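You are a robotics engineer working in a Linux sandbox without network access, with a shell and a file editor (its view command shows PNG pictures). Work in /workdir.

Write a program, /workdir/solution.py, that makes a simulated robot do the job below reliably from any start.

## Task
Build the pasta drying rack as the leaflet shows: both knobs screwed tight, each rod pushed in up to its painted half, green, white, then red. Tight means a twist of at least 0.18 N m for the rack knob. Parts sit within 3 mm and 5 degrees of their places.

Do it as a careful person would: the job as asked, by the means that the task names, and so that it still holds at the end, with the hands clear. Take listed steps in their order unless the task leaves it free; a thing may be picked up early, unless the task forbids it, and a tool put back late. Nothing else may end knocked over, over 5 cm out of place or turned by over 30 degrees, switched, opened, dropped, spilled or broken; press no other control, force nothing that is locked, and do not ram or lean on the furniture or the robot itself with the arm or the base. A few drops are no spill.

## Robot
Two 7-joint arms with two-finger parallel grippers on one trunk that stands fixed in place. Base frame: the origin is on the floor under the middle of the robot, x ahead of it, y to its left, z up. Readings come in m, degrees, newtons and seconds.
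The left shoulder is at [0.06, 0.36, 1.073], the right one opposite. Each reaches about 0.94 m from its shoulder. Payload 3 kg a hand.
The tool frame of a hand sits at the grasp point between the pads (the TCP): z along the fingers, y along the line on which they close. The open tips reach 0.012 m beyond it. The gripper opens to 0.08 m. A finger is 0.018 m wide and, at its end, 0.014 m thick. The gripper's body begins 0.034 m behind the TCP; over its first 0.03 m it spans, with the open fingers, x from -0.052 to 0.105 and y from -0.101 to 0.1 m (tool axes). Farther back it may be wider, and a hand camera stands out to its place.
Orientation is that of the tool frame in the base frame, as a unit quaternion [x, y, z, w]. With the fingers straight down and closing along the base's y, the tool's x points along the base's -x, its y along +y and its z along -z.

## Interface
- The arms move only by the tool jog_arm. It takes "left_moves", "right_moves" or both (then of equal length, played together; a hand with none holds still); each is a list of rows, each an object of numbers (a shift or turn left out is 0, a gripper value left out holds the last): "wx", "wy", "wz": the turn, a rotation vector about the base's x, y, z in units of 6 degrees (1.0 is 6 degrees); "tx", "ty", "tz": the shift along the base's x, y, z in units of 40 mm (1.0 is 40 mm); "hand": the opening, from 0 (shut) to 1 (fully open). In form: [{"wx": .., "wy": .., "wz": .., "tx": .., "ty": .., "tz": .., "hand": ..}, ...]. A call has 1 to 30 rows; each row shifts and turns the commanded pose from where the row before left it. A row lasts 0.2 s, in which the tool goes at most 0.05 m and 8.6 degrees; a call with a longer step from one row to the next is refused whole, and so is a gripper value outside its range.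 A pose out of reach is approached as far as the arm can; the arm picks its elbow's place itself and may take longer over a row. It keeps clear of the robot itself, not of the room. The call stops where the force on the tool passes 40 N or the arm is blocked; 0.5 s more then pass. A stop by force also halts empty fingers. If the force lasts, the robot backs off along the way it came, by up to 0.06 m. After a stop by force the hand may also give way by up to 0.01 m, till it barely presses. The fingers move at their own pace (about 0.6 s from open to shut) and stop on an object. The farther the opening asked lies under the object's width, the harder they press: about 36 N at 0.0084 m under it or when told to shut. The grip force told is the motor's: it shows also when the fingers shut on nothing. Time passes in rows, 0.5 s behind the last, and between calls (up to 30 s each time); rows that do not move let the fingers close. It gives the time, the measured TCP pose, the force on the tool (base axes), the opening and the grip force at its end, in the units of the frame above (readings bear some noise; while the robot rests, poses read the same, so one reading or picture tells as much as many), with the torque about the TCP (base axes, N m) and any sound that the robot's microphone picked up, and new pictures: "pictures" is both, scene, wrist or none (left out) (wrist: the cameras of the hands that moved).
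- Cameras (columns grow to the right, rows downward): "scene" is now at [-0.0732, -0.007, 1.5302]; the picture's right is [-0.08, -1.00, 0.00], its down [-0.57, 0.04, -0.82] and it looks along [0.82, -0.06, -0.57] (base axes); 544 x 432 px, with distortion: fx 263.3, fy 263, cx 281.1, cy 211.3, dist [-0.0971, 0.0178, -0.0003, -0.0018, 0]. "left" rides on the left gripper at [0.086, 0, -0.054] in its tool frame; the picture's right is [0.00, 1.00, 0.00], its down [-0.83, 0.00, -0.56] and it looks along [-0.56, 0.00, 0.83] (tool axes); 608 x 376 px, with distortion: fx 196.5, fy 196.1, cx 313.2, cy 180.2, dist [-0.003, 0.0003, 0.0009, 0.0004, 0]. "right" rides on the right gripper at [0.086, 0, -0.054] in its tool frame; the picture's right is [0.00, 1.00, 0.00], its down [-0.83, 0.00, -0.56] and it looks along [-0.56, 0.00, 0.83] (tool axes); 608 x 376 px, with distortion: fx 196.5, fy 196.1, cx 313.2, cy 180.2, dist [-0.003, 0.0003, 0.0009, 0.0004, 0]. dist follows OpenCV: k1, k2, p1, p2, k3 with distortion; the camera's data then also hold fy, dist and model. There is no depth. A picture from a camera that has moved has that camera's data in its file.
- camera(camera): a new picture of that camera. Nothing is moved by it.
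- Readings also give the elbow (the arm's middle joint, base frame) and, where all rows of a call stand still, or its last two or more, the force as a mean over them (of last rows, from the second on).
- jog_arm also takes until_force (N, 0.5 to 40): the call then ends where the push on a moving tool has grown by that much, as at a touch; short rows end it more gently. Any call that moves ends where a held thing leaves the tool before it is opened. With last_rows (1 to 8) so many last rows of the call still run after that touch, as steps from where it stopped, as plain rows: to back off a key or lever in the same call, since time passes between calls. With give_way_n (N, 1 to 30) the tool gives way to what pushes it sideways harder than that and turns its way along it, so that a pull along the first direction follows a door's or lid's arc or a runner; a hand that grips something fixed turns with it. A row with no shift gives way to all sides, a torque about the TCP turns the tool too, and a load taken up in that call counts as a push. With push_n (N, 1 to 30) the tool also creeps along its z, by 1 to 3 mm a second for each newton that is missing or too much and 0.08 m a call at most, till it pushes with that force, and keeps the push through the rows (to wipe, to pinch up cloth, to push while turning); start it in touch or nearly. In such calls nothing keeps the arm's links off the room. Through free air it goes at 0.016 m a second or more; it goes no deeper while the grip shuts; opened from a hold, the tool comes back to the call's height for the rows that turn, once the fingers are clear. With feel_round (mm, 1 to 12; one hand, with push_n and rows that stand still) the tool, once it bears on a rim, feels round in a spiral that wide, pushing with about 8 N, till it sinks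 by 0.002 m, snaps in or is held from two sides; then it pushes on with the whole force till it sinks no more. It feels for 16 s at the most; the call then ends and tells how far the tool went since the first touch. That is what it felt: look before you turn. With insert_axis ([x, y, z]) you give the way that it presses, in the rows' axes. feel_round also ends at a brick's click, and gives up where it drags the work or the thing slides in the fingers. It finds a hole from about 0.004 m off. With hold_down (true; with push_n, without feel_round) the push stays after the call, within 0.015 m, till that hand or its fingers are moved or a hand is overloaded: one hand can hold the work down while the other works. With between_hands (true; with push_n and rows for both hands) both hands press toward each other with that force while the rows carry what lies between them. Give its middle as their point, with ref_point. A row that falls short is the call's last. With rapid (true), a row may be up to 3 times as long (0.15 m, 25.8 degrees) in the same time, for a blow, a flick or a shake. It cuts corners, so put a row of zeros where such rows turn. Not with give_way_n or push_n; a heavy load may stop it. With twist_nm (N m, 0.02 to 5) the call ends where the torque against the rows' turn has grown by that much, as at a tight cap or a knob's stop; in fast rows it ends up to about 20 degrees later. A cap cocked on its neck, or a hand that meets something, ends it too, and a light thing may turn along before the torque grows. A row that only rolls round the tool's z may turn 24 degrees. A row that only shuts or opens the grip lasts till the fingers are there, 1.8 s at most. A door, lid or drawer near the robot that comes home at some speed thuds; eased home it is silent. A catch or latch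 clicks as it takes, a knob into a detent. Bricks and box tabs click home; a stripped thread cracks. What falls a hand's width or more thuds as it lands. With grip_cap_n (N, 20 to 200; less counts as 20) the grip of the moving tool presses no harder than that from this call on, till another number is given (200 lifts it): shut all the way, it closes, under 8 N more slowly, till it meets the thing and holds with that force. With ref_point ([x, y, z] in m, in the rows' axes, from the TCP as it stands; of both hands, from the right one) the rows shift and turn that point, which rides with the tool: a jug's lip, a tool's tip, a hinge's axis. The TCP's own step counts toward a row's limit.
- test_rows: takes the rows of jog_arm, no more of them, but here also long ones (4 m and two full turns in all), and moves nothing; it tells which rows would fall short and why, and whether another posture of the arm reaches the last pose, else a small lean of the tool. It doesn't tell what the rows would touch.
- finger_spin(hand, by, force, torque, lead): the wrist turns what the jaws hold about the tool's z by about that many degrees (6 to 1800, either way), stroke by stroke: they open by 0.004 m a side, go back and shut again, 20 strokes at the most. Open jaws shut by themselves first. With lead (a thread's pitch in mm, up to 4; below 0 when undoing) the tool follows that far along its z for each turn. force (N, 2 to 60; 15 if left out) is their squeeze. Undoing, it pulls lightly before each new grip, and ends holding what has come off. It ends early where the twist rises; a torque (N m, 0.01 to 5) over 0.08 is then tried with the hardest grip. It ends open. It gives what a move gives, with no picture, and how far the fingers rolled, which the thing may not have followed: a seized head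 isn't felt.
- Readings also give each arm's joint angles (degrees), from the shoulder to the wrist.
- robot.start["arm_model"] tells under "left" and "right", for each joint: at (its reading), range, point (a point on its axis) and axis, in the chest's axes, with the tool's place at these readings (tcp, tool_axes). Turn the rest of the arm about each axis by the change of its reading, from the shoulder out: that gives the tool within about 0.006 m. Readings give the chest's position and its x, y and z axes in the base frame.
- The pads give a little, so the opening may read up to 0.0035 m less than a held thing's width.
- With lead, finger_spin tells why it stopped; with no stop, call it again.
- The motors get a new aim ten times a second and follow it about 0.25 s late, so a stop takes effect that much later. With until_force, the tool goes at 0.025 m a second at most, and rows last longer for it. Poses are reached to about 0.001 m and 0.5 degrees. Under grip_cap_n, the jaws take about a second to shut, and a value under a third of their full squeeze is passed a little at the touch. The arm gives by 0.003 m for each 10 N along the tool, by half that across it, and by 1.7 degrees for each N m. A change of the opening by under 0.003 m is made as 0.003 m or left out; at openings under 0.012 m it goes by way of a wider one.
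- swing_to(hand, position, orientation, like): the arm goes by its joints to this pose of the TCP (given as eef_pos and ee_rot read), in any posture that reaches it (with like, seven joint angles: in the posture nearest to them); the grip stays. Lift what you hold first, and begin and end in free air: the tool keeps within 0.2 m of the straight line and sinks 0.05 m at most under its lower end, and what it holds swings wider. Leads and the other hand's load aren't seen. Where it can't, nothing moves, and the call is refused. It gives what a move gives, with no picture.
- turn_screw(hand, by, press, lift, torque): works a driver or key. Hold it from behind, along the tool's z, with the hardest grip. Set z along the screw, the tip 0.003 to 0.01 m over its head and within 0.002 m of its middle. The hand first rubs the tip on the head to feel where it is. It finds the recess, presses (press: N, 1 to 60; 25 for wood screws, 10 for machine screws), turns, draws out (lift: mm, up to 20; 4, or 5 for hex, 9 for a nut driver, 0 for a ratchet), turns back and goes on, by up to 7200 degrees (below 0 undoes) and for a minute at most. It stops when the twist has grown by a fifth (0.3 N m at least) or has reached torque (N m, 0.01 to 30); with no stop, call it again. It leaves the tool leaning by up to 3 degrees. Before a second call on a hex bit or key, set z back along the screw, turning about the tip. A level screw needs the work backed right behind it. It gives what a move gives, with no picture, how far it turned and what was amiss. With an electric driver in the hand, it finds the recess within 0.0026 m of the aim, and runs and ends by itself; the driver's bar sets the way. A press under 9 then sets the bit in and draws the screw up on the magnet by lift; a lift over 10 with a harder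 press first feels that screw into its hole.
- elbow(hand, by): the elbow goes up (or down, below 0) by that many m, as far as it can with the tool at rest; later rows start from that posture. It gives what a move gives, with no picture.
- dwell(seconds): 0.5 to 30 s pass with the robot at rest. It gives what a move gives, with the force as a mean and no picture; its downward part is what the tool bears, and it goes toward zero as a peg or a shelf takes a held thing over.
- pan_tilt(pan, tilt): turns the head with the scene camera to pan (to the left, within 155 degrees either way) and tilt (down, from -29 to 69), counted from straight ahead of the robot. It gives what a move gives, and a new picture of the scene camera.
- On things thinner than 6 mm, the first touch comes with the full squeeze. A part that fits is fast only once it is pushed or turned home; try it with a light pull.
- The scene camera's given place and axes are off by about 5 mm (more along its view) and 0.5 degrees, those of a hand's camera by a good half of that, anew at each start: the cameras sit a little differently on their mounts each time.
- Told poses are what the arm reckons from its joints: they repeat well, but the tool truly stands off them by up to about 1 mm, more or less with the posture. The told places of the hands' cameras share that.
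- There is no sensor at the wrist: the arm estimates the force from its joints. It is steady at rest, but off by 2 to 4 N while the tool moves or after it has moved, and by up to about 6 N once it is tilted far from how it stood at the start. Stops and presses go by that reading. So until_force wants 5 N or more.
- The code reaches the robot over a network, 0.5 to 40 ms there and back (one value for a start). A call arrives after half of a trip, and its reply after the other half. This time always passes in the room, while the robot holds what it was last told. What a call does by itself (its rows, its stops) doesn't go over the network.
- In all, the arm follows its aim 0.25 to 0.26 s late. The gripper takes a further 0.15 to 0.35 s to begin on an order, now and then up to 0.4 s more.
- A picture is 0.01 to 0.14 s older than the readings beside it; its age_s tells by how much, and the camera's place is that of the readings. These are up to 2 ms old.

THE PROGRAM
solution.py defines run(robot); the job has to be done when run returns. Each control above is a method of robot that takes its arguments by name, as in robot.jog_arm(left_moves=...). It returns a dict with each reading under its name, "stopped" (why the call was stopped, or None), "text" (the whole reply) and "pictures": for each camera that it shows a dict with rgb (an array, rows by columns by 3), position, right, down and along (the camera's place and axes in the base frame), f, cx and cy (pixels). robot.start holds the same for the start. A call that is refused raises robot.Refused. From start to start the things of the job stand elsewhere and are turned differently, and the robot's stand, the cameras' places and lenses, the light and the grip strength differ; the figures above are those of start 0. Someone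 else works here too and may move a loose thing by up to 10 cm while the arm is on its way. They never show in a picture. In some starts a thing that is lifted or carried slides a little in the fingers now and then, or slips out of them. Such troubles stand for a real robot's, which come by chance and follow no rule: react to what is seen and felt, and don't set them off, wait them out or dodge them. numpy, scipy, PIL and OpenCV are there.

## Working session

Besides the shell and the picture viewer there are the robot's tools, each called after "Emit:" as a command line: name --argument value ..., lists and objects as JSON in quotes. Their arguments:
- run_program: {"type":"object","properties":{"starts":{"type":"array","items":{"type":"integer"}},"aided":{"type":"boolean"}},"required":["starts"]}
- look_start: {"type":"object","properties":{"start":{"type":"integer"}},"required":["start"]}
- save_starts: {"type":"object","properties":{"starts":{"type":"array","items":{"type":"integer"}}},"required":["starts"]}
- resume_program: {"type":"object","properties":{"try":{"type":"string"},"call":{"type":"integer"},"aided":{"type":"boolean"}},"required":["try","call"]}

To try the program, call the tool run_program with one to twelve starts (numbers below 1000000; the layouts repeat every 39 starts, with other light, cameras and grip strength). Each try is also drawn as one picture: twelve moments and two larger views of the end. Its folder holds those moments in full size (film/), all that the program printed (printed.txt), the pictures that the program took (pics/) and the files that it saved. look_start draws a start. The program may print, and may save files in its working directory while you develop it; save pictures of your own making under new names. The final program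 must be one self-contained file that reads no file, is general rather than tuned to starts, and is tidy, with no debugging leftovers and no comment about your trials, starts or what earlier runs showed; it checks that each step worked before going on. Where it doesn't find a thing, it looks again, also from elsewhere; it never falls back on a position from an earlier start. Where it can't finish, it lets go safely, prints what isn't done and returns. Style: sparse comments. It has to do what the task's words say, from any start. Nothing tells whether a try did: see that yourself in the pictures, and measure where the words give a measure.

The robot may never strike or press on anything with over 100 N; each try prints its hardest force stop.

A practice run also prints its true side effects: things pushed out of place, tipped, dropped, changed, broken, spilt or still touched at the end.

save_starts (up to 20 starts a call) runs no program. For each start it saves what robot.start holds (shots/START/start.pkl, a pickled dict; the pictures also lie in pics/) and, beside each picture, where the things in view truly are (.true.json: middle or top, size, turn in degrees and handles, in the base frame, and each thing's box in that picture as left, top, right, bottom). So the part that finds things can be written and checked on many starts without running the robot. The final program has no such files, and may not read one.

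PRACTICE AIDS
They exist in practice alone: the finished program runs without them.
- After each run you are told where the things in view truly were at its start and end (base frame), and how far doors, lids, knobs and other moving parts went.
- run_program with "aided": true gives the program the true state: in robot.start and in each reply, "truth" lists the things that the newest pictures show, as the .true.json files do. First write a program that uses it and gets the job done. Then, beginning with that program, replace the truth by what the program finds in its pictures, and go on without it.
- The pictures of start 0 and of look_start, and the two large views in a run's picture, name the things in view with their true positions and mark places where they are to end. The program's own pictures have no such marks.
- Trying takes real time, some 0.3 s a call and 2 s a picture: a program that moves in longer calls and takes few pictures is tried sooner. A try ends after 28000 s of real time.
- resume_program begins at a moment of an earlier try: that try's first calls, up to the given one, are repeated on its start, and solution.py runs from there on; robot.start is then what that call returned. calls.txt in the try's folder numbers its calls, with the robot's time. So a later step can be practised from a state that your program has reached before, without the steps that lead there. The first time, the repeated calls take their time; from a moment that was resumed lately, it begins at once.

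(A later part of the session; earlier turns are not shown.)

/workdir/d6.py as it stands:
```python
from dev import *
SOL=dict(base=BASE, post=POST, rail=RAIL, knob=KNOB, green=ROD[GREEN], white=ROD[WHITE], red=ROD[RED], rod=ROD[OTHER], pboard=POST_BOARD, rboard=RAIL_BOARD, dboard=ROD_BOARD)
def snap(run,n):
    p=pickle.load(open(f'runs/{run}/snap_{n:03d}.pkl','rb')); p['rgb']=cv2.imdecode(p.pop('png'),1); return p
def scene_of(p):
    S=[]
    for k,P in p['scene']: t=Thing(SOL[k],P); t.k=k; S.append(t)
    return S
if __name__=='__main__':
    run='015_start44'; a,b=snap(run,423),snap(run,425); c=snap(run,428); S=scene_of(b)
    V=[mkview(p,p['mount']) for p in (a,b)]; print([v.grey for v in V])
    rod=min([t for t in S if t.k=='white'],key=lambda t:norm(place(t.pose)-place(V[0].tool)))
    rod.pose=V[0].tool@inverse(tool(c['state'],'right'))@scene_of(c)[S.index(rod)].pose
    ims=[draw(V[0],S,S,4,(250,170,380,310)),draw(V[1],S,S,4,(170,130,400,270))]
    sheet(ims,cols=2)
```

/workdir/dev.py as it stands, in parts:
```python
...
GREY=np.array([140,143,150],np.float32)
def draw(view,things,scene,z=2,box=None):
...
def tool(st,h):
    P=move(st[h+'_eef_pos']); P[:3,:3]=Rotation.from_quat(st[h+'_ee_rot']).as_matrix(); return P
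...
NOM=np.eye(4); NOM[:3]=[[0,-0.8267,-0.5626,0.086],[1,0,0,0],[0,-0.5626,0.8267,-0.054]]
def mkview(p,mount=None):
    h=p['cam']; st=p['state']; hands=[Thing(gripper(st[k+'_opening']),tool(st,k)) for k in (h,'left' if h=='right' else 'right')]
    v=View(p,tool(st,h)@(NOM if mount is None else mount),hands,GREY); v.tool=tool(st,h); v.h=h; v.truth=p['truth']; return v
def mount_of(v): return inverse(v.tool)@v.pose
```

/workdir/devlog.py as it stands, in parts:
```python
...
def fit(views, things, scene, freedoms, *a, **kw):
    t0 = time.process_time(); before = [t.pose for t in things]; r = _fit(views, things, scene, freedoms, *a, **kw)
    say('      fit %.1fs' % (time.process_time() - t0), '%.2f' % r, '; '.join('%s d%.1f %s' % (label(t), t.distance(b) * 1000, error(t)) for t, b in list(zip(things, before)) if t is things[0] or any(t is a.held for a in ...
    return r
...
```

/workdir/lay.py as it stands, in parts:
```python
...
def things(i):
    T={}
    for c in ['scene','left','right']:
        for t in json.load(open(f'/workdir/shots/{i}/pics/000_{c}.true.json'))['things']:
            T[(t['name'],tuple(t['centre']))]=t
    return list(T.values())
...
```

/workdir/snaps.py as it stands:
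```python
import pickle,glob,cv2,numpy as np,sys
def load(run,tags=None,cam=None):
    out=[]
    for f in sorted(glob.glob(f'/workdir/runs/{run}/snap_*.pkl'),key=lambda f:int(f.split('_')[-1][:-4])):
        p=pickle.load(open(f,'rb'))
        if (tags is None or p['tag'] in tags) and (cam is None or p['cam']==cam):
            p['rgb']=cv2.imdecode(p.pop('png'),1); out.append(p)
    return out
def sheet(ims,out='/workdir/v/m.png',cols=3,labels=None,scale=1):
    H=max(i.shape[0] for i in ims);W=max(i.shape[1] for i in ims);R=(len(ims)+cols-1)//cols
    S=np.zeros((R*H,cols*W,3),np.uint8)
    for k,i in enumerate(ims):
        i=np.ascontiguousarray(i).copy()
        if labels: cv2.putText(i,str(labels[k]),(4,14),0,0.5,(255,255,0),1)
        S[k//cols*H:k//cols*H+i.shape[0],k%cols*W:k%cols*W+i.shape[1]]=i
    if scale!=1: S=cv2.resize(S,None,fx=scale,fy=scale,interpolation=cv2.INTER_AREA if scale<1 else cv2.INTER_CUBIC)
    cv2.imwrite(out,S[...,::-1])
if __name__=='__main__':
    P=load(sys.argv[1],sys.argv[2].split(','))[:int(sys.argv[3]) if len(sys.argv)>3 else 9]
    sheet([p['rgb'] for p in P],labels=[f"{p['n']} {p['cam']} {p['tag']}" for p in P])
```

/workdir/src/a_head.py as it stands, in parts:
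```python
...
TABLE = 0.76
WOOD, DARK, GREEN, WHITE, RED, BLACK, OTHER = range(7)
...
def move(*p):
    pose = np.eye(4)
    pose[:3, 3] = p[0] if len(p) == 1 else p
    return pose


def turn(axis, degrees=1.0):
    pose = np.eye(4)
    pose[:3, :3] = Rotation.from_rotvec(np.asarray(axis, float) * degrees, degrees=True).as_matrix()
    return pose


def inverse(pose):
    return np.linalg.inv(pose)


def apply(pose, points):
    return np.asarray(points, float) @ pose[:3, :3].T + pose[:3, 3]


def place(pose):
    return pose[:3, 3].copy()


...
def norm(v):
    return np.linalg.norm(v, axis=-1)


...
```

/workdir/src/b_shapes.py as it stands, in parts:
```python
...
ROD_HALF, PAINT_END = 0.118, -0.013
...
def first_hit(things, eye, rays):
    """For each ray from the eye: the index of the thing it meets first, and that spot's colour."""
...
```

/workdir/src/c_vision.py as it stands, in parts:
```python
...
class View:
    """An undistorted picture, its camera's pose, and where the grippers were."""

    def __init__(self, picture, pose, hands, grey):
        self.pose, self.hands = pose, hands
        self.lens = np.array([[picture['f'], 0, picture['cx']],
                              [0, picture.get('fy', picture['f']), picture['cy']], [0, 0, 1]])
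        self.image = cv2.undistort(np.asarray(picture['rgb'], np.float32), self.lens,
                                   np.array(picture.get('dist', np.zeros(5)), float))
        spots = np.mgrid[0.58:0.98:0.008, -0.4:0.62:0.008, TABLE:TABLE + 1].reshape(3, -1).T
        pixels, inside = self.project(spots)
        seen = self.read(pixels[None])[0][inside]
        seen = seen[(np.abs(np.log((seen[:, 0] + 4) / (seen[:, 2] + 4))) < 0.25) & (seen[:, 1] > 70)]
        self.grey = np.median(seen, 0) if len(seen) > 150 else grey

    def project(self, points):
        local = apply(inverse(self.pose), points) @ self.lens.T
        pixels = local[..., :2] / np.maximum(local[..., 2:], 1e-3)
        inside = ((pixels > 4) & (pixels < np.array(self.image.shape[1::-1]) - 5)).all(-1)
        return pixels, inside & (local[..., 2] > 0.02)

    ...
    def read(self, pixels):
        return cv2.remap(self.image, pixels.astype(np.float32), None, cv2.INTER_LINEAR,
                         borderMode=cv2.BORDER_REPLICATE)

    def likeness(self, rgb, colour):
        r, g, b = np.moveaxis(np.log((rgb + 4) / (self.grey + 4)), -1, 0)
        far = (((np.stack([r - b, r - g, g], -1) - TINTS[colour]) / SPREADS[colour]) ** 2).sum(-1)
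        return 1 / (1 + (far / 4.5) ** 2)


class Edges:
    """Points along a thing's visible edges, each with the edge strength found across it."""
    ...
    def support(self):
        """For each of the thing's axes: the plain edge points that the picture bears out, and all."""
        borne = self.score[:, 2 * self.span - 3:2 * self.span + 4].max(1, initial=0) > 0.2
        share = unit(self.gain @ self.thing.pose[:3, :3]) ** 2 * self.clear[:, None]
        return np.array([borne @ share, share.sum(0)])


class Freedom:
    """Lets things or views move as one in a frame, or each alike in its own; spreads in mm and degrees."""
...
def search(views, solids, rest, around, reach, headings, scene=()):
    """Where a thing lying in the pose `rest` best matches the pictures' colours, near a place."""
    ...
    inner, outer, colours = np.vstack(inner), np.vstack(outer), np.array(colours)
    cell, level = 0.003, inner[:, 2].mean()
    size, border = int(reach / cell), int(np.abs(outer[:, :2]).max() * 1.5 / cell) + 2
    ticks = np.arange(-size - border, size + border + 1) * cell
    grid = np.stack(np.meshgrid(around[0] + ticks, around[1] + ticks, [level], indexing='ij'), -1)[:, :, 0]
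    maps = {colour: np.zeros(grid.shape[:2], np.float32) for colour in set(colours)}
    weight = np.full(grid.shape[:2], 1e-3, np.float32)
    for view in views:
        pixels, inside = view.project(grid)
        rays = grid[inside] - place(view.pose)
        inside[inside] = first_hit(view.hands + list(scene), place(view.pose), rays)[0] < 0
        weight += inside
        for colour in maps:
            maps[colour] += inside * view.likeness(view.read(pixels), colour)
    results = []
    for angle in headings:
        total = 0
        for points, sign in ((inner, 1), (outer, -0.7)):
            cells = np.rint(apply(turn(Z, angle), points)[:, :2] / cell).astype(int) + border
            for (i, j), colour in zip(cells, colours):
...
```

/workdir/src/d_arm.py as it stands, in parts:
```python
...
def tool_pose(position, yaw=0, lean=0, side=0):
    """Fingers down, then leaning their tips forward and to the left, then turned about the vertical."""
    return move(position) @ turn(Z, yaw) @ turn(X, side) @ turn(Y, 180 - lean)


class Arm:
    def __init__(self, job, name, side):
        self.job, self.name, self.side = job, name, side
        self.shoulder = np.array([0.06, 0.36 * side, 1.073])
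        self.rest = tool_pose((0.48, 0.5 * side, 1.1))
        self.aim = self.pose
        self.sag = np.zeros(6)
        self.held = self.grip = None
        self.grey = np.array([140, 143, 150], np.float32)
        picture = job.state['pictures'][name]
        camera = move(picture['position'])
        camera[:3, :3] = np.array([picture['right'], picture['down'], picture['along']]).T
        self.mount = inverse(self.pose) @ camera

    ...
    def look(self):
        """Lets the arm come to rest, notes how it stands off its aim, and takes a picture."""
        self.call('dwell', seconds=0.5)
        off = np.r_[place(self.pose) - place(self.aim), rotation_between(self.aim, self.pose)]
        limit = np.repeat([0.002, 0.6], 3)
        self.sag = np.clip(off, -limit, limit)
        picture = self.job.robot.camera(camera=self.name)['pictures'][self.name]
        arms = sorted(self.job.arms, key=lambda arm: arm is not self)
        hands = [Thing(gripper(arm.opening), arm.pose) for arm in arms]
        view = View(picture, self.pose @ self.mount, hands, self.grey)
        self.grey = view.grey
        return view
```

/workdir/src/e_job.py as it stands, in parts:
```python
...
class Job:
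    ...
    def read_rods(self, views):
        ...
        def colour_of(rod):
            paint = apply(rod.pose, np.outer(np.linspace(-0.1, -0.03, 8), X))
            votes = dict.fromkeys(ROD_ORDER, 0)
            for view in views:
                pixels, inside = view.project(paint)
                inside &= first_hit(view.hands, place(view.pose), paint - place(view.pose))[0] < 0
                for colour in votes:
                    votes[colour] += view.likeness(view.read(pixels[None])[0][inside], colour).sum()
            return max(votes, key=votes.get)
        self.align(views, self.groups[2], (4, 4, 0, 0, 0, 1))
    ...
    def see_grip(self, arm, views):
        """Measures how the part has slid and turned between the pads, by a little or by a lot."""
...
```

```bash
cd /workdir && cat > k1.py <<'E'
import re,sys,glob,numpy as np
for d in sorted(glob.glob(f'runs/{sys.argv[1]}_start*')):
    L=open(d+'/log.txt').read().split('\n'); out=[];cur=None
    for i,l in enumerate(L):
        if 'look' in l and 'knob_gap' in l:
            f=[x for x in L[i+1:i+4] if 'fit' in x and 'knob' in x]
            b=[x for x in L[i+1:i+4] if 'fit' in x and 'base' in x]
            out.append('|G%s b%s|'%(re.search(r'd([\d.]+)',f[0]).group(1) if f else '?', re.search(r' d([\d.]+)',b[0]).group(1) if b else '?')); n=0
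        m=re.match(r'\d+ t\d+ [lr] set_knob \[.*?\] e \[.*?\] \[(.*?)\] F.*Tz (\S+) o(\S+)(.*)',l)
        if m:
            o=float(m.group(3)); ez=float(m.group(1).split()[2])
            if o>40: continue
            prev=L[i-1]; pm=re.search(r' o([\d.]+) ',prev)
            if pm and float(pm.group(1))<40:
                out.append('S%d(%.2f)'%(ez,float(m.group(2))) if 'stopped' in l else '.')
    print(d[5:],''.join(out))
E
python3 k1.py 015
```

```text
015_start0 |G3.9 b1.1|..............S128(-0.31)S149(-0.10)S13(0.00)S13(-0.05)|G3.5 b0.9||G3.5 b1.3|.............S103(0.14)S143(-0.33)S14(-0.10).|G3.6 b1.4|
015_start13 |G3.3 b0.8|....S4(0.07)..S0(0.06)..S0(-0.09)..S0(0.05)...S90(-0.64)S111(-0.38)S13(-0.09)S8(-0.22)|G3.7 b1.1||G3.5 b1.3|......S-148(0.02)..S155(-0.55)S-111(-0.31)S5(-0.09)S14(-0.24)|G3.9 b0.9|
015_start28 |G3.4 b0.4|.S3(-0.19).............S24(-0.20).........S11(-0.39)S81(-0.31)S14(-0.10)S13(-0.25)|G3.7 b2.3||G3.5 b1.0|.............S118(-0.26)S149(-0.48)S1(-0.28).|G3.9 b2.1|
015_start44 |G4.0 b2.8|..............S129(-0.21)S150(-0.35)S12(0.15)S14(0.04)|G3.0 b1.0||G4.0 b1.1|.........S75(0.08)S18(-0.07)S62(-0.05).S124(0.17).S149(-0.06)S148(-0.25)S1(-0.23).|G3.2 b1.9|
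015_start48 |G3.0 b2.3|......S80(0.25)..S86(0.09).S84(0.26)S55(0.39).S82(0.11).S41(0.35).S62(0.27)S44(0.10)S98(-0.22)S113(-0.28)..|G4.5 b6.5||G3.9 b1.2|.............S62(-0.10)S145(-0.27)..|G3.5 b1.3|
015_start50 |G3.9 b1.4|..S84(-0.12)............S119(0.04)S118(-0.30)S149(-0.40)S10(0.09)S7(-0.09)|G3.2 b2.7||G3.7 b0.8|..S132(0.18).......S83(0.25)...S24(0.02)S155(0.14)S12(0.10)S12(0.14)|G3.4 b1.4|
015_start55 |G3.9 b1.2|..........................S63(-0.17)S74(-0.10)S15(0.10)S14(0.01)|G3.9 b6.3||G3.4 b0.7|....................S27(-0.50)S103(0.04)S14(-0.09)S15(-0.14)|G3.9 b24.7|
015_start58 |G3.6 b1.4|.........S15(0.08)S9(-0.02)S48(0.08)..S23(-0.12)S131(-0.17)S5(-0.08)S6(-0.09)|G3.5 b1.4||G3.1 b0.6|..S-151(-0.06).S53(0.05)....S105(-0.24)S-125(-0.04)S5(-0.11).|G3.9 b0.8|
015_start62 |G3.8 b4.1|...............................S61(-0.28)S62(-0.24)S10(-0.09)S10(0.16)|G3.6 b5.4||G1.8 b1.3|
015_start7 |G3.5 b2.2|...............S38(0.01)S116(-0.04)S10(0.14).|G3.6 b2.5||G3.6 b1.7|..........S5(0.14)..S98(0.00)S141(-0.12)..|G3.9 b1.8|
015_start70 |G3.4 b1.6|.................S101(-0.19)S115(-0.26)S7(0.08)S13(0.09)|G4.1 b1.4||G3.5 b1.2|........S117(-0.11)S-115(-0.08)S7(-0.16)S8(-0.10)|G3.5 b0.4|
015_start73 |G3.8 b2.4|..............................S23(-0.14)S67(-0.25)S11(-0.21)S4(-0.05)|G3.3 b2.9||G3.7 b1.0|S22(-0.10)........S139(-0.03)....S97(-0.25)S139(-0.20)..|G3.6 b1.5|
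```

```bash
cd /workdir && python3 - <<'E'
import re
p='src/c_vision.py'; s=open(p).read()
old=s[s.index("    def __init__(self, picture, pose, hands, grey):"):s.index("    def project(self, points):")]
new='''    def __init__(self, picture, pose, hands, scene, grey):
        self.pose, self.hands = pose, hands
        self.lens = np.array([[picture['f'], 0, picture['cx']],
                              [0, picture.get('fy', picture['f']), picture['cy']], [0, 0, 1]])
        self.image = cv2.undistort(np.asarray(picture['rgb'], np.float32), self.lens,
                                   np.array(picture.get('dist', np.zeros(5)), float))
        self.grey = self._table_colour(scene, grey)

    def _table_colour(self, scene, last):
        spots = np.mgrid[0.58:0.98:0.008, -0.4:0.62:0.008, TABLE:TABLE + 1].reshape(3, -1).T
        seen = self.read(self.project(spots)[0][None])[0][self.shows(spots, scene)]
        warmer = np.log((seen[:, 0] + 4) / (seen[:, 2] + 4) * last[2] / last[0])
        seen = seen[(np.abs(warmer) < 0.3) & (seen[:, 1] > 70)]
        return np.median(seen, 0) if len(seen) > 150 else last

    def shows(self, points, scene=()):
        """Which points are in the picture and hidden neither by a hand nor by these things."""
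        inside, eye = self.project(points)[1], place(self.pose)
        inside[inside] = first_hit(self.hands + list(scene), eye, points[inside] - eye)[0] < 0
        return inside

'''
s=s.replace(old,new)
s=s.replace('''        pixels, inside = view.project(grid)
        rays = grid[inside] - place(view.pose)
        inside[inside] = first_hit(view.hands + list(scene), place(view.pose), rays)[0] < 0
''','''        pixels, inside = view.project(grid)[0], view.shows(grid, scene)
''')
open(p,'w').write(s)
p='src/d_arm.py'; s=open(p).read()
s=s.replace("View(picture, self.pose @ self.mount, hands, self.grey)","View(picture, self.pose @ self.mount, hands, self.job.scene, self.grey)")
open(p,'w').write(s)
p='src/e_job.py'; s=open(p).read()
s=s.replace('''                pixels, inside = view.project(paint)
                inside &= first_hit(view.hands, place(view.pose), paint - place(view.pose))[0] < 0
                for colour in votes:
                    votes[colour] += view.likeness(view.read(pixels[None])[0][inside], colour).sum()
''','''                seen = view.read(view.project(paint)[0][None])[0][view.shows(paint)]
                for colour in votes:
                    votes[colour] += view.likeness(seen, colour).sum()
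''')
open(p,'w').write(s)
p='dev.py'; s=open(p).read()
s=s.replace("def mkview(p,mount=None):","def mkview(p,mount=None,scene=(),grey=None):").replace("hands,GREY); v.tool","hands,scene,GREY if grey is None else grey); v.tool")
open(p,'w').write(s)
E
cat > d8.py <<'E'
from d6 import *
spots=np.mgrid[0.58:0.98:0.008,-0.4:0.62:0.008,TABLE:TABLE+1].reshape(3,-1).T
l=lambda g:[np.log(g[0]/g[2]),np.log(g[0]/g[1]),np.log(g[1])]
for run in sorted(glob.glob(f'runs/{sys.argv[1]}_start*')):
    run=run[5:]; R={'left':[],'right':[]}; G={'left':GREY,'right':GREY}; out={}
    for f in sorted(glob.glob(f'runs/{run}/snap_*.pkl')):
        p=snap(run,int(f[-7:-4])); S=scene_of(p); v=mkview(p,p['mount'],S,G[p['cam']]); G[p['cam']]=v.grey; out[p['n']]=v.grey
        R[p['cam']].append(l(v.grey))
    pickle.dump(out,open(f'runs/{run}/grey.pkl','wb'))
    print(run[4:],*[f'{h[0]} RB first {a[0][0]:.2f} {np.min(a,0)[0]:.2f}..{np.max(a,0)[0]:.2f} G {np.exp(np.min(a,0)[2]):.0f}..{np.exp(np.max(a,0)[2]):.0f} |' for h,a in R.items()])
E
time python3 d8.py 015
```

```text
start0 l RB first -0.06 -0.12..-0.06 G 143..186 | r RB first -0.03 -0.08..0.07 G 125..184 |
start13 l RB first -0.10 -0.13..-0.07 G 115..180 | r RB first -0.16 -0.17..-0.11 G 117..178 |
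start28 l RB first -0.04 -0.08..-0.04 G 126..193 | r RB first -0.07 -0.09..-0.02 G 136..204 |
start44 l RB first -0.01 -0.05..0.02 G 114..162 | r RB first 0.10 0.07..0.14 G 102..153 |
start48 l RB first -0.03 -0.06..-0.01 G 119..179 | r RB first -0.06 -0.09..-0.01 G 131..176 |
start50 l RB first -0.08 -0.13..-0.07 G 122..160 | r RB first -0.07 -0.11..-0.05 G 129..169 |
start55 l RB first -0.10 -0.13..-0.08 G 131..207 | r RB first -0.15 -0.17..-0.13 G 137..197 |
start58 l RB first -0.08 -0.11..0.08 G 122..183 | r RB first -0.07 -0.09..-0.03 G 123..181 |
start62 l RB first -0.10 -0.14..-0.10 G 127..190 | r RB first -0.16 -0.17..-0.16 G 112..157 |
start7 l RB first -0.09 -0.15..-0.09 G 130..223 | r RB first 0.00 -0.03..0.06 G 134..184 |
start70 l RB first -0.07 -0.11..-0.03 G 102..153 | r RB first -0.09 -0.12..-0.03 G 117..176 |
start73 l RB first -0.22 -0.26..-0.20 G 129..180 | r RB first -0.22 -0.25..-0.21 G 129..197 |
real	0m34.284s
user	0m33.625s
sys	0m3.440s
```

```bash
cd /workdir && python3 - <<'E'
p='src/c_vision.py'; s=open(p).read()
old=s[s.index("        self.grey = self._table_colour(scene, grey)"):s.index("    def shows(self")]
new='''        self.grey = self._table_colour(scene, greys)

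    def _table_colour(self, scene, greys):
        """The table's brightness in this picture, with its usual hue in this camera's."""
        spots = np.mgrid[0.58:0.98:0.008, -0.4:0.62:0.008, TABLE:TABLE + 1].reshape(3, -1).T
        seen = self.read(self.project(spots)[0][None])[0][self.shows(spots, scene)]
        seen = seen[(np.abs(np.log((seen[:, 0] + 4) / (seen[:, 2] + 4)) + 0.07) < 0.33) & (seen[:, 1] > 70)]
        if len(seen) > 150:
            greys.append(np.median(seen, 0))
        greys = np.array(greys or [(140, 143, 150)], np.float32)
        return np.median(greys / greys[:, 1:2], 0) * greys[-1, 1]

'''
s=s.replace(old,new).replace("hands, scene, grey):","hands, scene, greys):")
open(p,'w').write(s)
p='src/d_arm.py'; s=open(p).read()
s=s.replace('''        view = View(picture, self.pose @ self.mount, hands, self.job.scene, self.grey)
        self.grey = view.grey
        return view''','''        return View(picture, self.pose @ self.mount, hands, self.job.scene, self.greys)''')
s=s.replace("        self.grey = np.array([140, 143, 150], np.float32)\n","        self.greys = []\n")
open(p,'w').write(s)
p='dev.py'; s=open(p).read()
s=s.replace("scene,GREY if grey is None else grey); v.tool","scene,[] if grey is None else grey); v.tool")
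open(p,'w').write(s)
p='d8.py'; s=open(p).read()
s=s.replace("G={'left':GREY,'right':GREY}","G={'left':[],'right':[]}").replace(" G[p['cam']]=v.grey;","")
open(p,'w').write(s)
p='d6.py'; s=open(p).read()
s=s[:s.index("if __name__")]+'''def view_of(run,p):
    v=mkview(p,p['mount']); v.grey=pickle.load(open(f'runs/{run}/grey.pkl','rb'))[p['n']]; return v
def numbers(run): return [int(f[-7:-4]) for f in sorted(glob.glob(f'runs/{run}/snap_*.pkl'))]
'''
open(p,'w').write(s)
E
python3 d8.py 015 | cut -c1-130
cat > g1.py <<'E'
# rod grip test: perturb the tilt, see whether see_grip comes back
from d6 import *
import types
cases=[]
for run in sorted(glob.glob('runs/015_start*')):
    run=run[5:]; N=numbers(run)
    for i,n in enumerate(N[:-2]):
        a=snap(run,n)
        if a['tag']!='line_up/gauge' or n<250: continue
        b=snap(run,N[i+1])
        if b['tag']!='line_up/gauge' or b['cam']==a['cam'] or N[i+1]!=n+2: continue
        c=snap(run,N[i+2]); S=scene_of(b); S2=scene_of(c); T=tool(a['state'],a['cam'])
        k=min([i for i,t in enumerate(S) if t.k in('white','green','red')],key=lambda i:norm(apply(S[i].pose,-0.07*X)-place(T)))
        grip=inverse(tool(c['state'],a['cam']))@S2[k].pose
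        tr=min([x for x in a['truth'] if 'drying rod' in x['name']],key=lambda x:norm(np.array(x['centre'])-place(T@grip)))
        err=(place(T@grip)-tr['centre'])*1000
        cases.append((run,n,N[i+1],N[i+2],k,S[k].k,grip,err,tr['tilt']))
pickle.dump(cases,open('v/rodcases.pkl','wb')); print(len(cases))
E=np.array([c[7] for c in cases]); print(E.mean(0),E.std(0))
for c in cases:
    if np.abs(c[7]).max()>2.2: print(c[0],c[1],c[5],c[7],c[8])
E
python3 g1.py
```

```text
start0 l RB first -0.06 -0.08..-0.06 G 143..186 | r RB first -0.03 -0.04..-0.03 G 125..184 |
start13 l RB first -0.10 -0.10..-0.10 G 115..180 | r RB first -0.16 -0.16..-0.15 G 117..178 |
start28 l RB first -0.04 -0.06..-0.04 G 126..193 | r RB first -0.07 -0.07..-0.06 G 136..204 |
start44 l RB first -0.00 -0.01..-0.00 G 114..162 | r RB first 0.10 0.10..0.11 G 108..155 |
start48 l RB first -0.02 -0.04..-0.02 G 119..179 | r RB first -0.06 -0.06..-0.06 G 131..176 |
start50 l RB first -0.08 -0.09..-0.08 G 122..160 | r RB first -0.07 -0.08..-0.07 G 129..168 |
start55 l RB first -0.10 -0.11..-0.09 G 131..207 | r RB first -0.14 -0.15..-0.13 G 137..197 |
start58 l RB first -0.08 -0.08..-0.07 G 122..182 | r RB first -0.06 -0.06..-0.05 G 123..181 |
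start62 l RB first -0.10 -0.11..-0.10 G 127..190 | r RB first -0.16 -0.17..-0.16 G 112..157 |
start7 l RB first -0.09 -0.13..-0.09 G 130..223 | r RB first 0.01 -0.01..0.01 G 131..184 |
start70 l RB first -0.07 -0.07..-0.07 G 102..153 | r RB first -0.09 -0.09..-0.08 G 117..176 |
start73 l RB first -0.21 -0.23..-0.21 G 129..180 | r RB first -0.21 -0.23..-0.21 G 128..197 |
89
[-0.18 -0.19  0.66] [0.72 0.55 0.59]
015_start28 362 green [-2.25 -0.39  1.01] 89
```

```bash
cd /workdir && cat > g2.py <<'E'
from d6 import *
import types,multiprocessing as mp
cases=pickle.load(open('v/rodcases.pkl','rb'))
def one(arg):
    (run,n,m,n3,k,col,grip,err,tilt),d=arg
    a,b,c=snap(run,n),snap(run,m),snap(run,n3); S=scene_of(c); V=[view_of(run,a),view_of(run,b)]; T=V[0].tool
    rod=S[k]; ref=T@grip; rod.pose=T@turn(Y,-d)@grip
    arm=types.SimpleNamespace(held=rod,pose=T,grip=None); job=Job.__new__(Job); job.scene=S
    t0=time.process_time()
    try: job.see_grip(arm,V); e=(apply(rod.pose,ROD_HALF*X)-apply(ref,ROD_HALF*X))*1000
    except Failed: e=np.full(3,99.)
    return run[9:],n,col,d,e,time.process_time()-t0
if __name__=='__main__':
    D=[float(x) for x in sys.argv[1].split(',')]; step=int(sys.argv[2])
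    with mp.Pool(2) as P: R=P.map(one,[(c,d) for c in cases[::step] for d in D])
    for d in D:
        r=[x for x in R if x[3]==d]; bad=[x for x in r if norm(x[4][1:])>3 or abs(x[4][0])>5]
        print('droop',d,'n',len(r),'bad',len(bad),'t %.1f'%np.mean([x[5] for x in r]),[(x[0],x[1],x[2][0],x[4].round().astype(int).tolist()) for x in bad[:5]])
E
export OMP_NUM_THREADS=1; time python3 g2.py 0,3,6,10 2; python3 - <<'E'
from dev import *
h=tool_pose((-0.07,0,0),0,20); print(apply(h@turn(Y,5)@inverse(h),ROD_HALF*X))
E
```

```text
droop 0.0 n 45 bad 0 t 0.2 []
droop 3.0 n 45 bad 0 t 0.2 []
droop 6.0 n 45 bad 3 t 0.2 [('0', 404, 'w', [-1, 0, 15]), ('13', 366, 'w', [-1, -7, 18]), ('44', 418, 'w', [-5, 0, -5])]
droop 10.0 n 45 bad 5 t 0.3 [('13', 366, 'w', [-1, -5, 13]), ('28', 444, 'w', [-1, -6, 7]), ('48', 388, 'w', [0, -2, 6]), ('48', 426, 'w', [0, 0, 12]), ('58', 390, 'w', [1, -5, 6])]
[ 0.12  0.   -0.02]
real	0m27.773s
user	0m53.107s
sys	0m0.808s
```

```bash
cd /workdir && cat > g3.py <<'E'
from d6 import *
import types
cases=pickle.load(open('v/rodcases.pkl','rb')); ims=[]
for arg in sys.argv[1:]:
    st,n,d=arg.split(':'); run,n,m,n3,k,col,grip,err,tilt=[c for c in cases if c[0].endswith('start'+st) and c[1]==int(n)][0]
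    a,b,c=snap(run,n),snap(run,m),snap(run,n3); S=scene_of(c); V=[view_of(run,a),view_of(run,b)]; T=V[0].tool
    rod=S[k]; ref=T@grip; rod.pose=ref; print('ref',[Edges(v,rod,S,3).support().sum(1) for v in V])
    rod.pose=T@turn(Y,-float(d))@grip
    arm=types.SimpleNamespace(held=rod,pose=T,grip=None); job=Job.__new__(Job); job.scene=S
    job.see_grip(arm,V); print('got',[Edges(v,rod,S,3).support().sum(1) for v in V])
    for v in V:
        c=v.project(place(ref)[None])[0][0].astype(int); ims.append(draw(v,[rod],S,3,(max(c[0]-110,0),max(c[1]-60,0),c[0]+110,c[1]+60)))
sheet(ims,cols=2)
E
python3 g3.py 0:404:6 13:366:6 44:418:6
```

```text
ref [array([34., 40.]), array([28., 53.])]
got [array([26., 34.]), array([30., 52.])]
ref [array([23., 25.]), array([57., 71.])]
got [array([22., 43.]), array([44., 59.])]
ref [array([28., 38.]), array([33., 42.])]
got [array([19., 31.]), array([27., 37.])]
```

View /workdir/v/m.png

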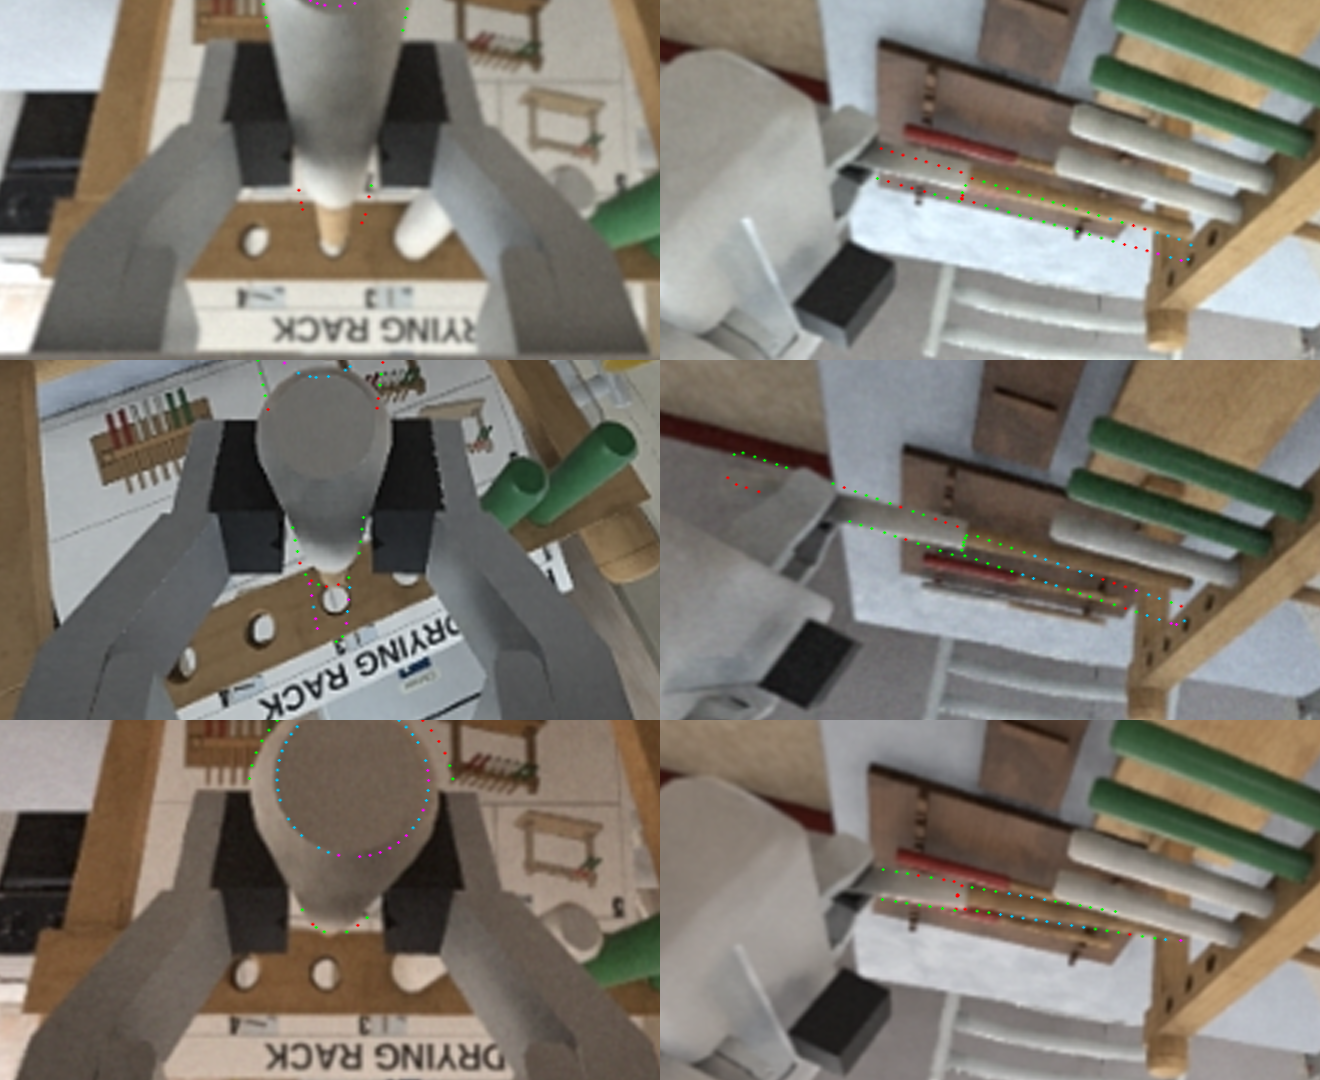

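```bash
cd /workdir && cat > g4.py <<'E'
from d6 import *
import types,multiprocessing as mp
cases=pickle.load(open('v/rodcases.pkl','rb'))
def fill(v,rod,S):
    out=[]
    for lo,hi,col in ((-0.11,-0.02,rod.solids[0].colour),(-0.005,0.11,WOOD)):
        P=apply(rod.pose,np.outer(np.linspace(lo,hi,14),X)); px,ins=v.project(P)
        o,c=first_hit([rod]+[t for t in S if t is not rod]+v.hands,place(v.pose),P-place(v.pose)); ins&=(o==0)&(c==col)
        l=v.likeness(v.read(px[None])[0][ins],col); out.append((l.sum(),len(l)))
    return np.array(out)
def one(arg):
    (run,n,m,n3,k,col,grip,err,tilt)=arg
    a,b,c=snap(run,n),snap(run,m),snap(run,n3); S=scene_of(c); V=[view_of(run,a),view_of(run,b)]; T=V[0].tool
    rod=S[k]; ref=T@grip; out=[]
    for d in np.arange(-13.3,14,2.0):
        rod.pose=T@move(0.0007,0,0.001)@turn(Y,d)@grip
        sh=fit(V,[rod],S,[Freedom([rod],(3,.3,3,.1,1.2,.1),T)],12)
        E=[Edges(v,rod,S,3) for v in V]
        e=(apply(rod.pose,ROD_HALF*X)-apply(ref,ROD_HALF*X))*1000
        out.append(dict(d=d,e=e,share=sh,sup=np.array([x.support().sum(1) for x in E]),
            sc=np.array([[(x.score[:,4:9].max(1,initial=0)*x.weight).sum(),x.weight.sum()] for x in E]),
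            sc2=np.array([[(x.score[:,4:9].max(1,initial=0)).sum(),len(x.weight)] for x in E]),fill=np.array([fill(v,rod,S) for v in V])))
    return run[9:],n,col,out
if __name__=='__main__':
    with mp.Pool(2) as P: R=P.map(one,cases)
    pickle.dump(R,open('v/g4.pkl','wb'))
E
export OMP_NUM_THREADS=1; time python3 g4.py; cat > g5.py <<'E'
import pickle,numpy as np
R=pickle.load(open('v/g4.pkl','rb'))
def r(a): a=a.reshape(-1,2).sum(0); return a[0]/max(a[1],1)
C=dict(share=lambda o:o['share'],sup=lambda o:r(o['sup']),sc=lambda o:r(o['sc']),sc2=lambda o:r(o['sc2']),scsum=lambda o:o['sc'][:,0].sum()/50,
 fill=lambda o:r(o['fill']),fill_eye=lambda o:r(o['fill'][1]),mix=lambda o:r(o['sc2'])+r(o['fill']),mix2=lambda o:r(o['sc'])+r(o['fill']),mix3=lambda o:r(o['sup'])+r(o['fill']),mix4=lambda o:o['share']+r(o['fill']))
for k,f in C.items():
    M=[]
    for run,n,col,out in R:
        good=[f(o) for o in out if np.linalg.norm(o['e'][1:])<2.5 and abs(o['e'][0])<4]; bad=[f(o) for o in out if np.linalg.norm(o['e'][1:])>3.5]
        M.append((round(max(good,default=-9)-max(bad,default=0),2),run,n,col[0]))
    M.sort(); print(k,[(float(m[0]),)+m[1:] for m in M[:4]],'median',np.median([m[0] for m in M]))
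print([np.mean([np.linalg.norm(x[3][i]['e'][1:])<2.5 for x in R]).round(2).item() for i in range(14)])
E
python3 g5.py
```

```text
share [(-0.2, '48', 379, 'w'), (-0.14, '48', 374, 'w'), (-0.08, '44', 437, 'w'), (-0.07, '44', 418, 'w')] median 0.24
sup [(-0.19, '48', 379, 'w'), (-0.12, '48', 374, 'w'), (-0.09, '44', 437, 'w'), (-0.06, '44', 418, 'w')] median 0.22
sc [(-0.1, '44', 423, 'w'), (-0.1, '48', 379, 'w'), (-0.06, '44', 418, 'w'), (-0.04, '48', 374, 'w')] median 0.18
sc2 [(-0.13, '48', 379, 'w'), (-0.11, '44', 418, 'w'), (-0.11, '44', 423, 'w'), (-0.1, '48', 374, 'w')] median 0.18
scsum [(-0.18, '48', 379, 'w'), (-0.11, '44', 423, 'w'), (-0.08, '44', 437, 'w'), (-0.04, '48', 374, 'w')] median 0.29
fill [(-0.15, '44', 423, 'w'), (-0.14, '50', 479, 'r'), (-0.13, '44', 508, 'r'), (-0.1, '13', 480, 'r')] median 0.03
fill_eye [(-0.11, '44', 423, 'w'), (-0.08, '48', 379, 'w'), (-0.06, '48', 374, 'w'), (-0.04, '48', 497, 'r')] median 0.07
mix [(-0.25, '44', 423, 'w'), (-0.16, '48', 374, 'w'), (-0.16, '48', 379, 'w'), (-0.11, '44', 418, 'w')] median 0.23
mix2 [(-0.25, '44', 423, 'w'), (-0.14, '48', 379, 'w'), (-0.09, '48', 374, 'w'), (-0.07, '44', 418, 'w')] median 0.23
mix3 [(-0.23, '48', 379, 'w'), (-0.21, '44', 423, 'w'), (-0.18, '48', 374, 'w'), (-0.08, '44', 418, 'w')] median 0.28
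mix4 [(-0.24, '48', 379, 'w'), (-0.19, '48', 374, 'w'), (-0.13, '44', 423, 'w'), (-0.08, '44', 418, 'w')] median 0.3
[0.0, 0.0, 0.04, 0.16, 0.46, 0.83, 1.0, 0.97, 0.83, 0.6, 0.22, 0.0, 0.0, 0.0]
real	1m19.937s
user	2m27.372s
sys	0m0.437s
```

```bash
cd /workdir && cat > g6.py <<'E'
import pickle,numpy as np
np.set_printoptions(precision=1,suppress=True)
R=pickle.load(open('v/g4.pkl','rb')); cases=pickle.load(open('v/rodcases.pkl','rb'))
def r(a): a=a.reshape(-1,2).sum(0); return a[0]/max(a[1],1)
M=[]
for (run,n,col,out),c in zip(R,cases):
    f=lambda o:o['share']
    b=max(out,key=f); bad=[f(o) for o in out if np.linalg.norm((o['e']-b['e'])[1:])>3.5]
    M.append((round(f(b)-max(bad),2),round(f(b),2),run,n,col,b['e'],c[7],c[8]))
for m in sorted(M,key=lambda m:m[0])[:8]: print(*m)
print()
for m in M:
    if np.linalg.norm(m[5][1:])>2: print(*m)
E
python3 g6.py; grep -n "^37[0-9] \|^38[0-9] " -A3 runs/015_start48/log.txt | grep -v "^--" | sed -E -e 's/ q \[[^]]*\]//' | cut -c1-140 | sed -n 8,40p
```

```text
0.0 0.76 48 492 red [ 0.3 -0.   0.4] [ 0.6 -0.4 -0.6] 88
0.0 0.62 7 423 white [0.2 0.1 0.1] [-0.7  0.1  0.8] 90
0.01 0.82 55 535 red [ 1.4  1.7 -5.4] [0.3 0.2 0.6] 90
0.02 0.71 44 423 white [ 0.  -0.2 -0.1] [ 0.2 -0.   1.7] 88
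0.03 0.72 50 413 white [-0.3 -0.1 -0.3] [-0.1 -0.5  1.2] 90
0.04 0.7 0 404 white [0.3 0.1 0.2] [0.3 0.6 1.4] 90
0.05 0.84 48 426 white [ 0.5 -0.1  0.1] [-0.  -0.5  0.7] 90
0.07 0.84 13 404 white [-0.1  0.1 -0.3] [-0.7 -0.7  1.5] 90

0.19 0.8 13 480 red [ 0.  -0.1 -2.2] [ 0.2 -0.4  0.5] 90
0.65 0.99 44 286 green [-0.5  0.8 -2.2] [ 0.4 -0.   0.8] 90
0.07 0.84 44 418 white [-1.1  0.  -5.3] [0.2 0.7 1.6] 85
0.08 0.78 44 437 white [-0.8  0.1 10. ] [-0.9 -0.   1.4] 90
0.14 0.78 48 374 white [-0.6  3.1 -8.6] [ 0.4 -1.4  1.8] 88
0.2 0.76 48 379 white [ 0.7  1.7 -5.2] [-1.1 -0.5  1.1] 87
0.2 0.73 50 479 red [-0.4  0.  -2.3] [ 0.9 -0.9 -0.2] 90
0.01 0.82 55 535 red [ 1.4  1.7 -5.4] [0.3 0.2 0.6] 90
409-      fit 0.1s 0.62 white d5.0 err[0.2 -1.4 1.8] 0.3 tilt88
412:377 t690 r enter_rod/line_up [625.1 118.1 978.9] e [-1.9 -0.6 0.6] [0.2 -0.2 0.2] F [-4 -1 0] Tz -0.08 o13.9 
413:379 look right line_up/gauge
414:381 look left line_up/gauge
415-      fit 0.6s 0.91 base d1.5 err[0.7 -1.2] 0.1
416-      fit 0.1s 0.57 white d2.3 err[-0.4 -0.5 1.0] 1.5 tilt87
417-      fit 0.1s 0.56 white d2.5 err[-0.4 -0.5 1.0] 1.5 tilt87
420:382 t696 r set_rod/enter_rod [653.6 117.9 978.1] e [-3.2 -0.5 1.1] [0.2 -0.7 0.3] F [-10 -3 2] Tz 0.02 o13.9 
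421:384 look right set_rod/enter_rod
422-      fit 0.3s 0.54 base d4.5 err[1.3 -1.4] 0.4 tilt3
423:385 t698 r set_rod/enter_rod [630.3 117.1 976.6] e [-1.5 -1.0 -0.2] [0.1 -0.3 0.3] F [-6 -3 1] Tz 0.19 o13.9 
424:386 t699 r enter_rod/line_up [627.6 117.1 976.5] e [-1.4 -0.9 0.2] [0.2 -0.2 0.6] F [-5 -3 0] Tz 0.02 o13.9 
425:388 look right line_up/gauge
426-390 look left line_up/gauge
427-      fit 0.6s 0.89 base d2.0 err[0.9 -1.0] 0.2
428-      fit 0.1s 0.48 white d3.0 err[-0.5 -0.6 1.2] 0.3 tilt88
```

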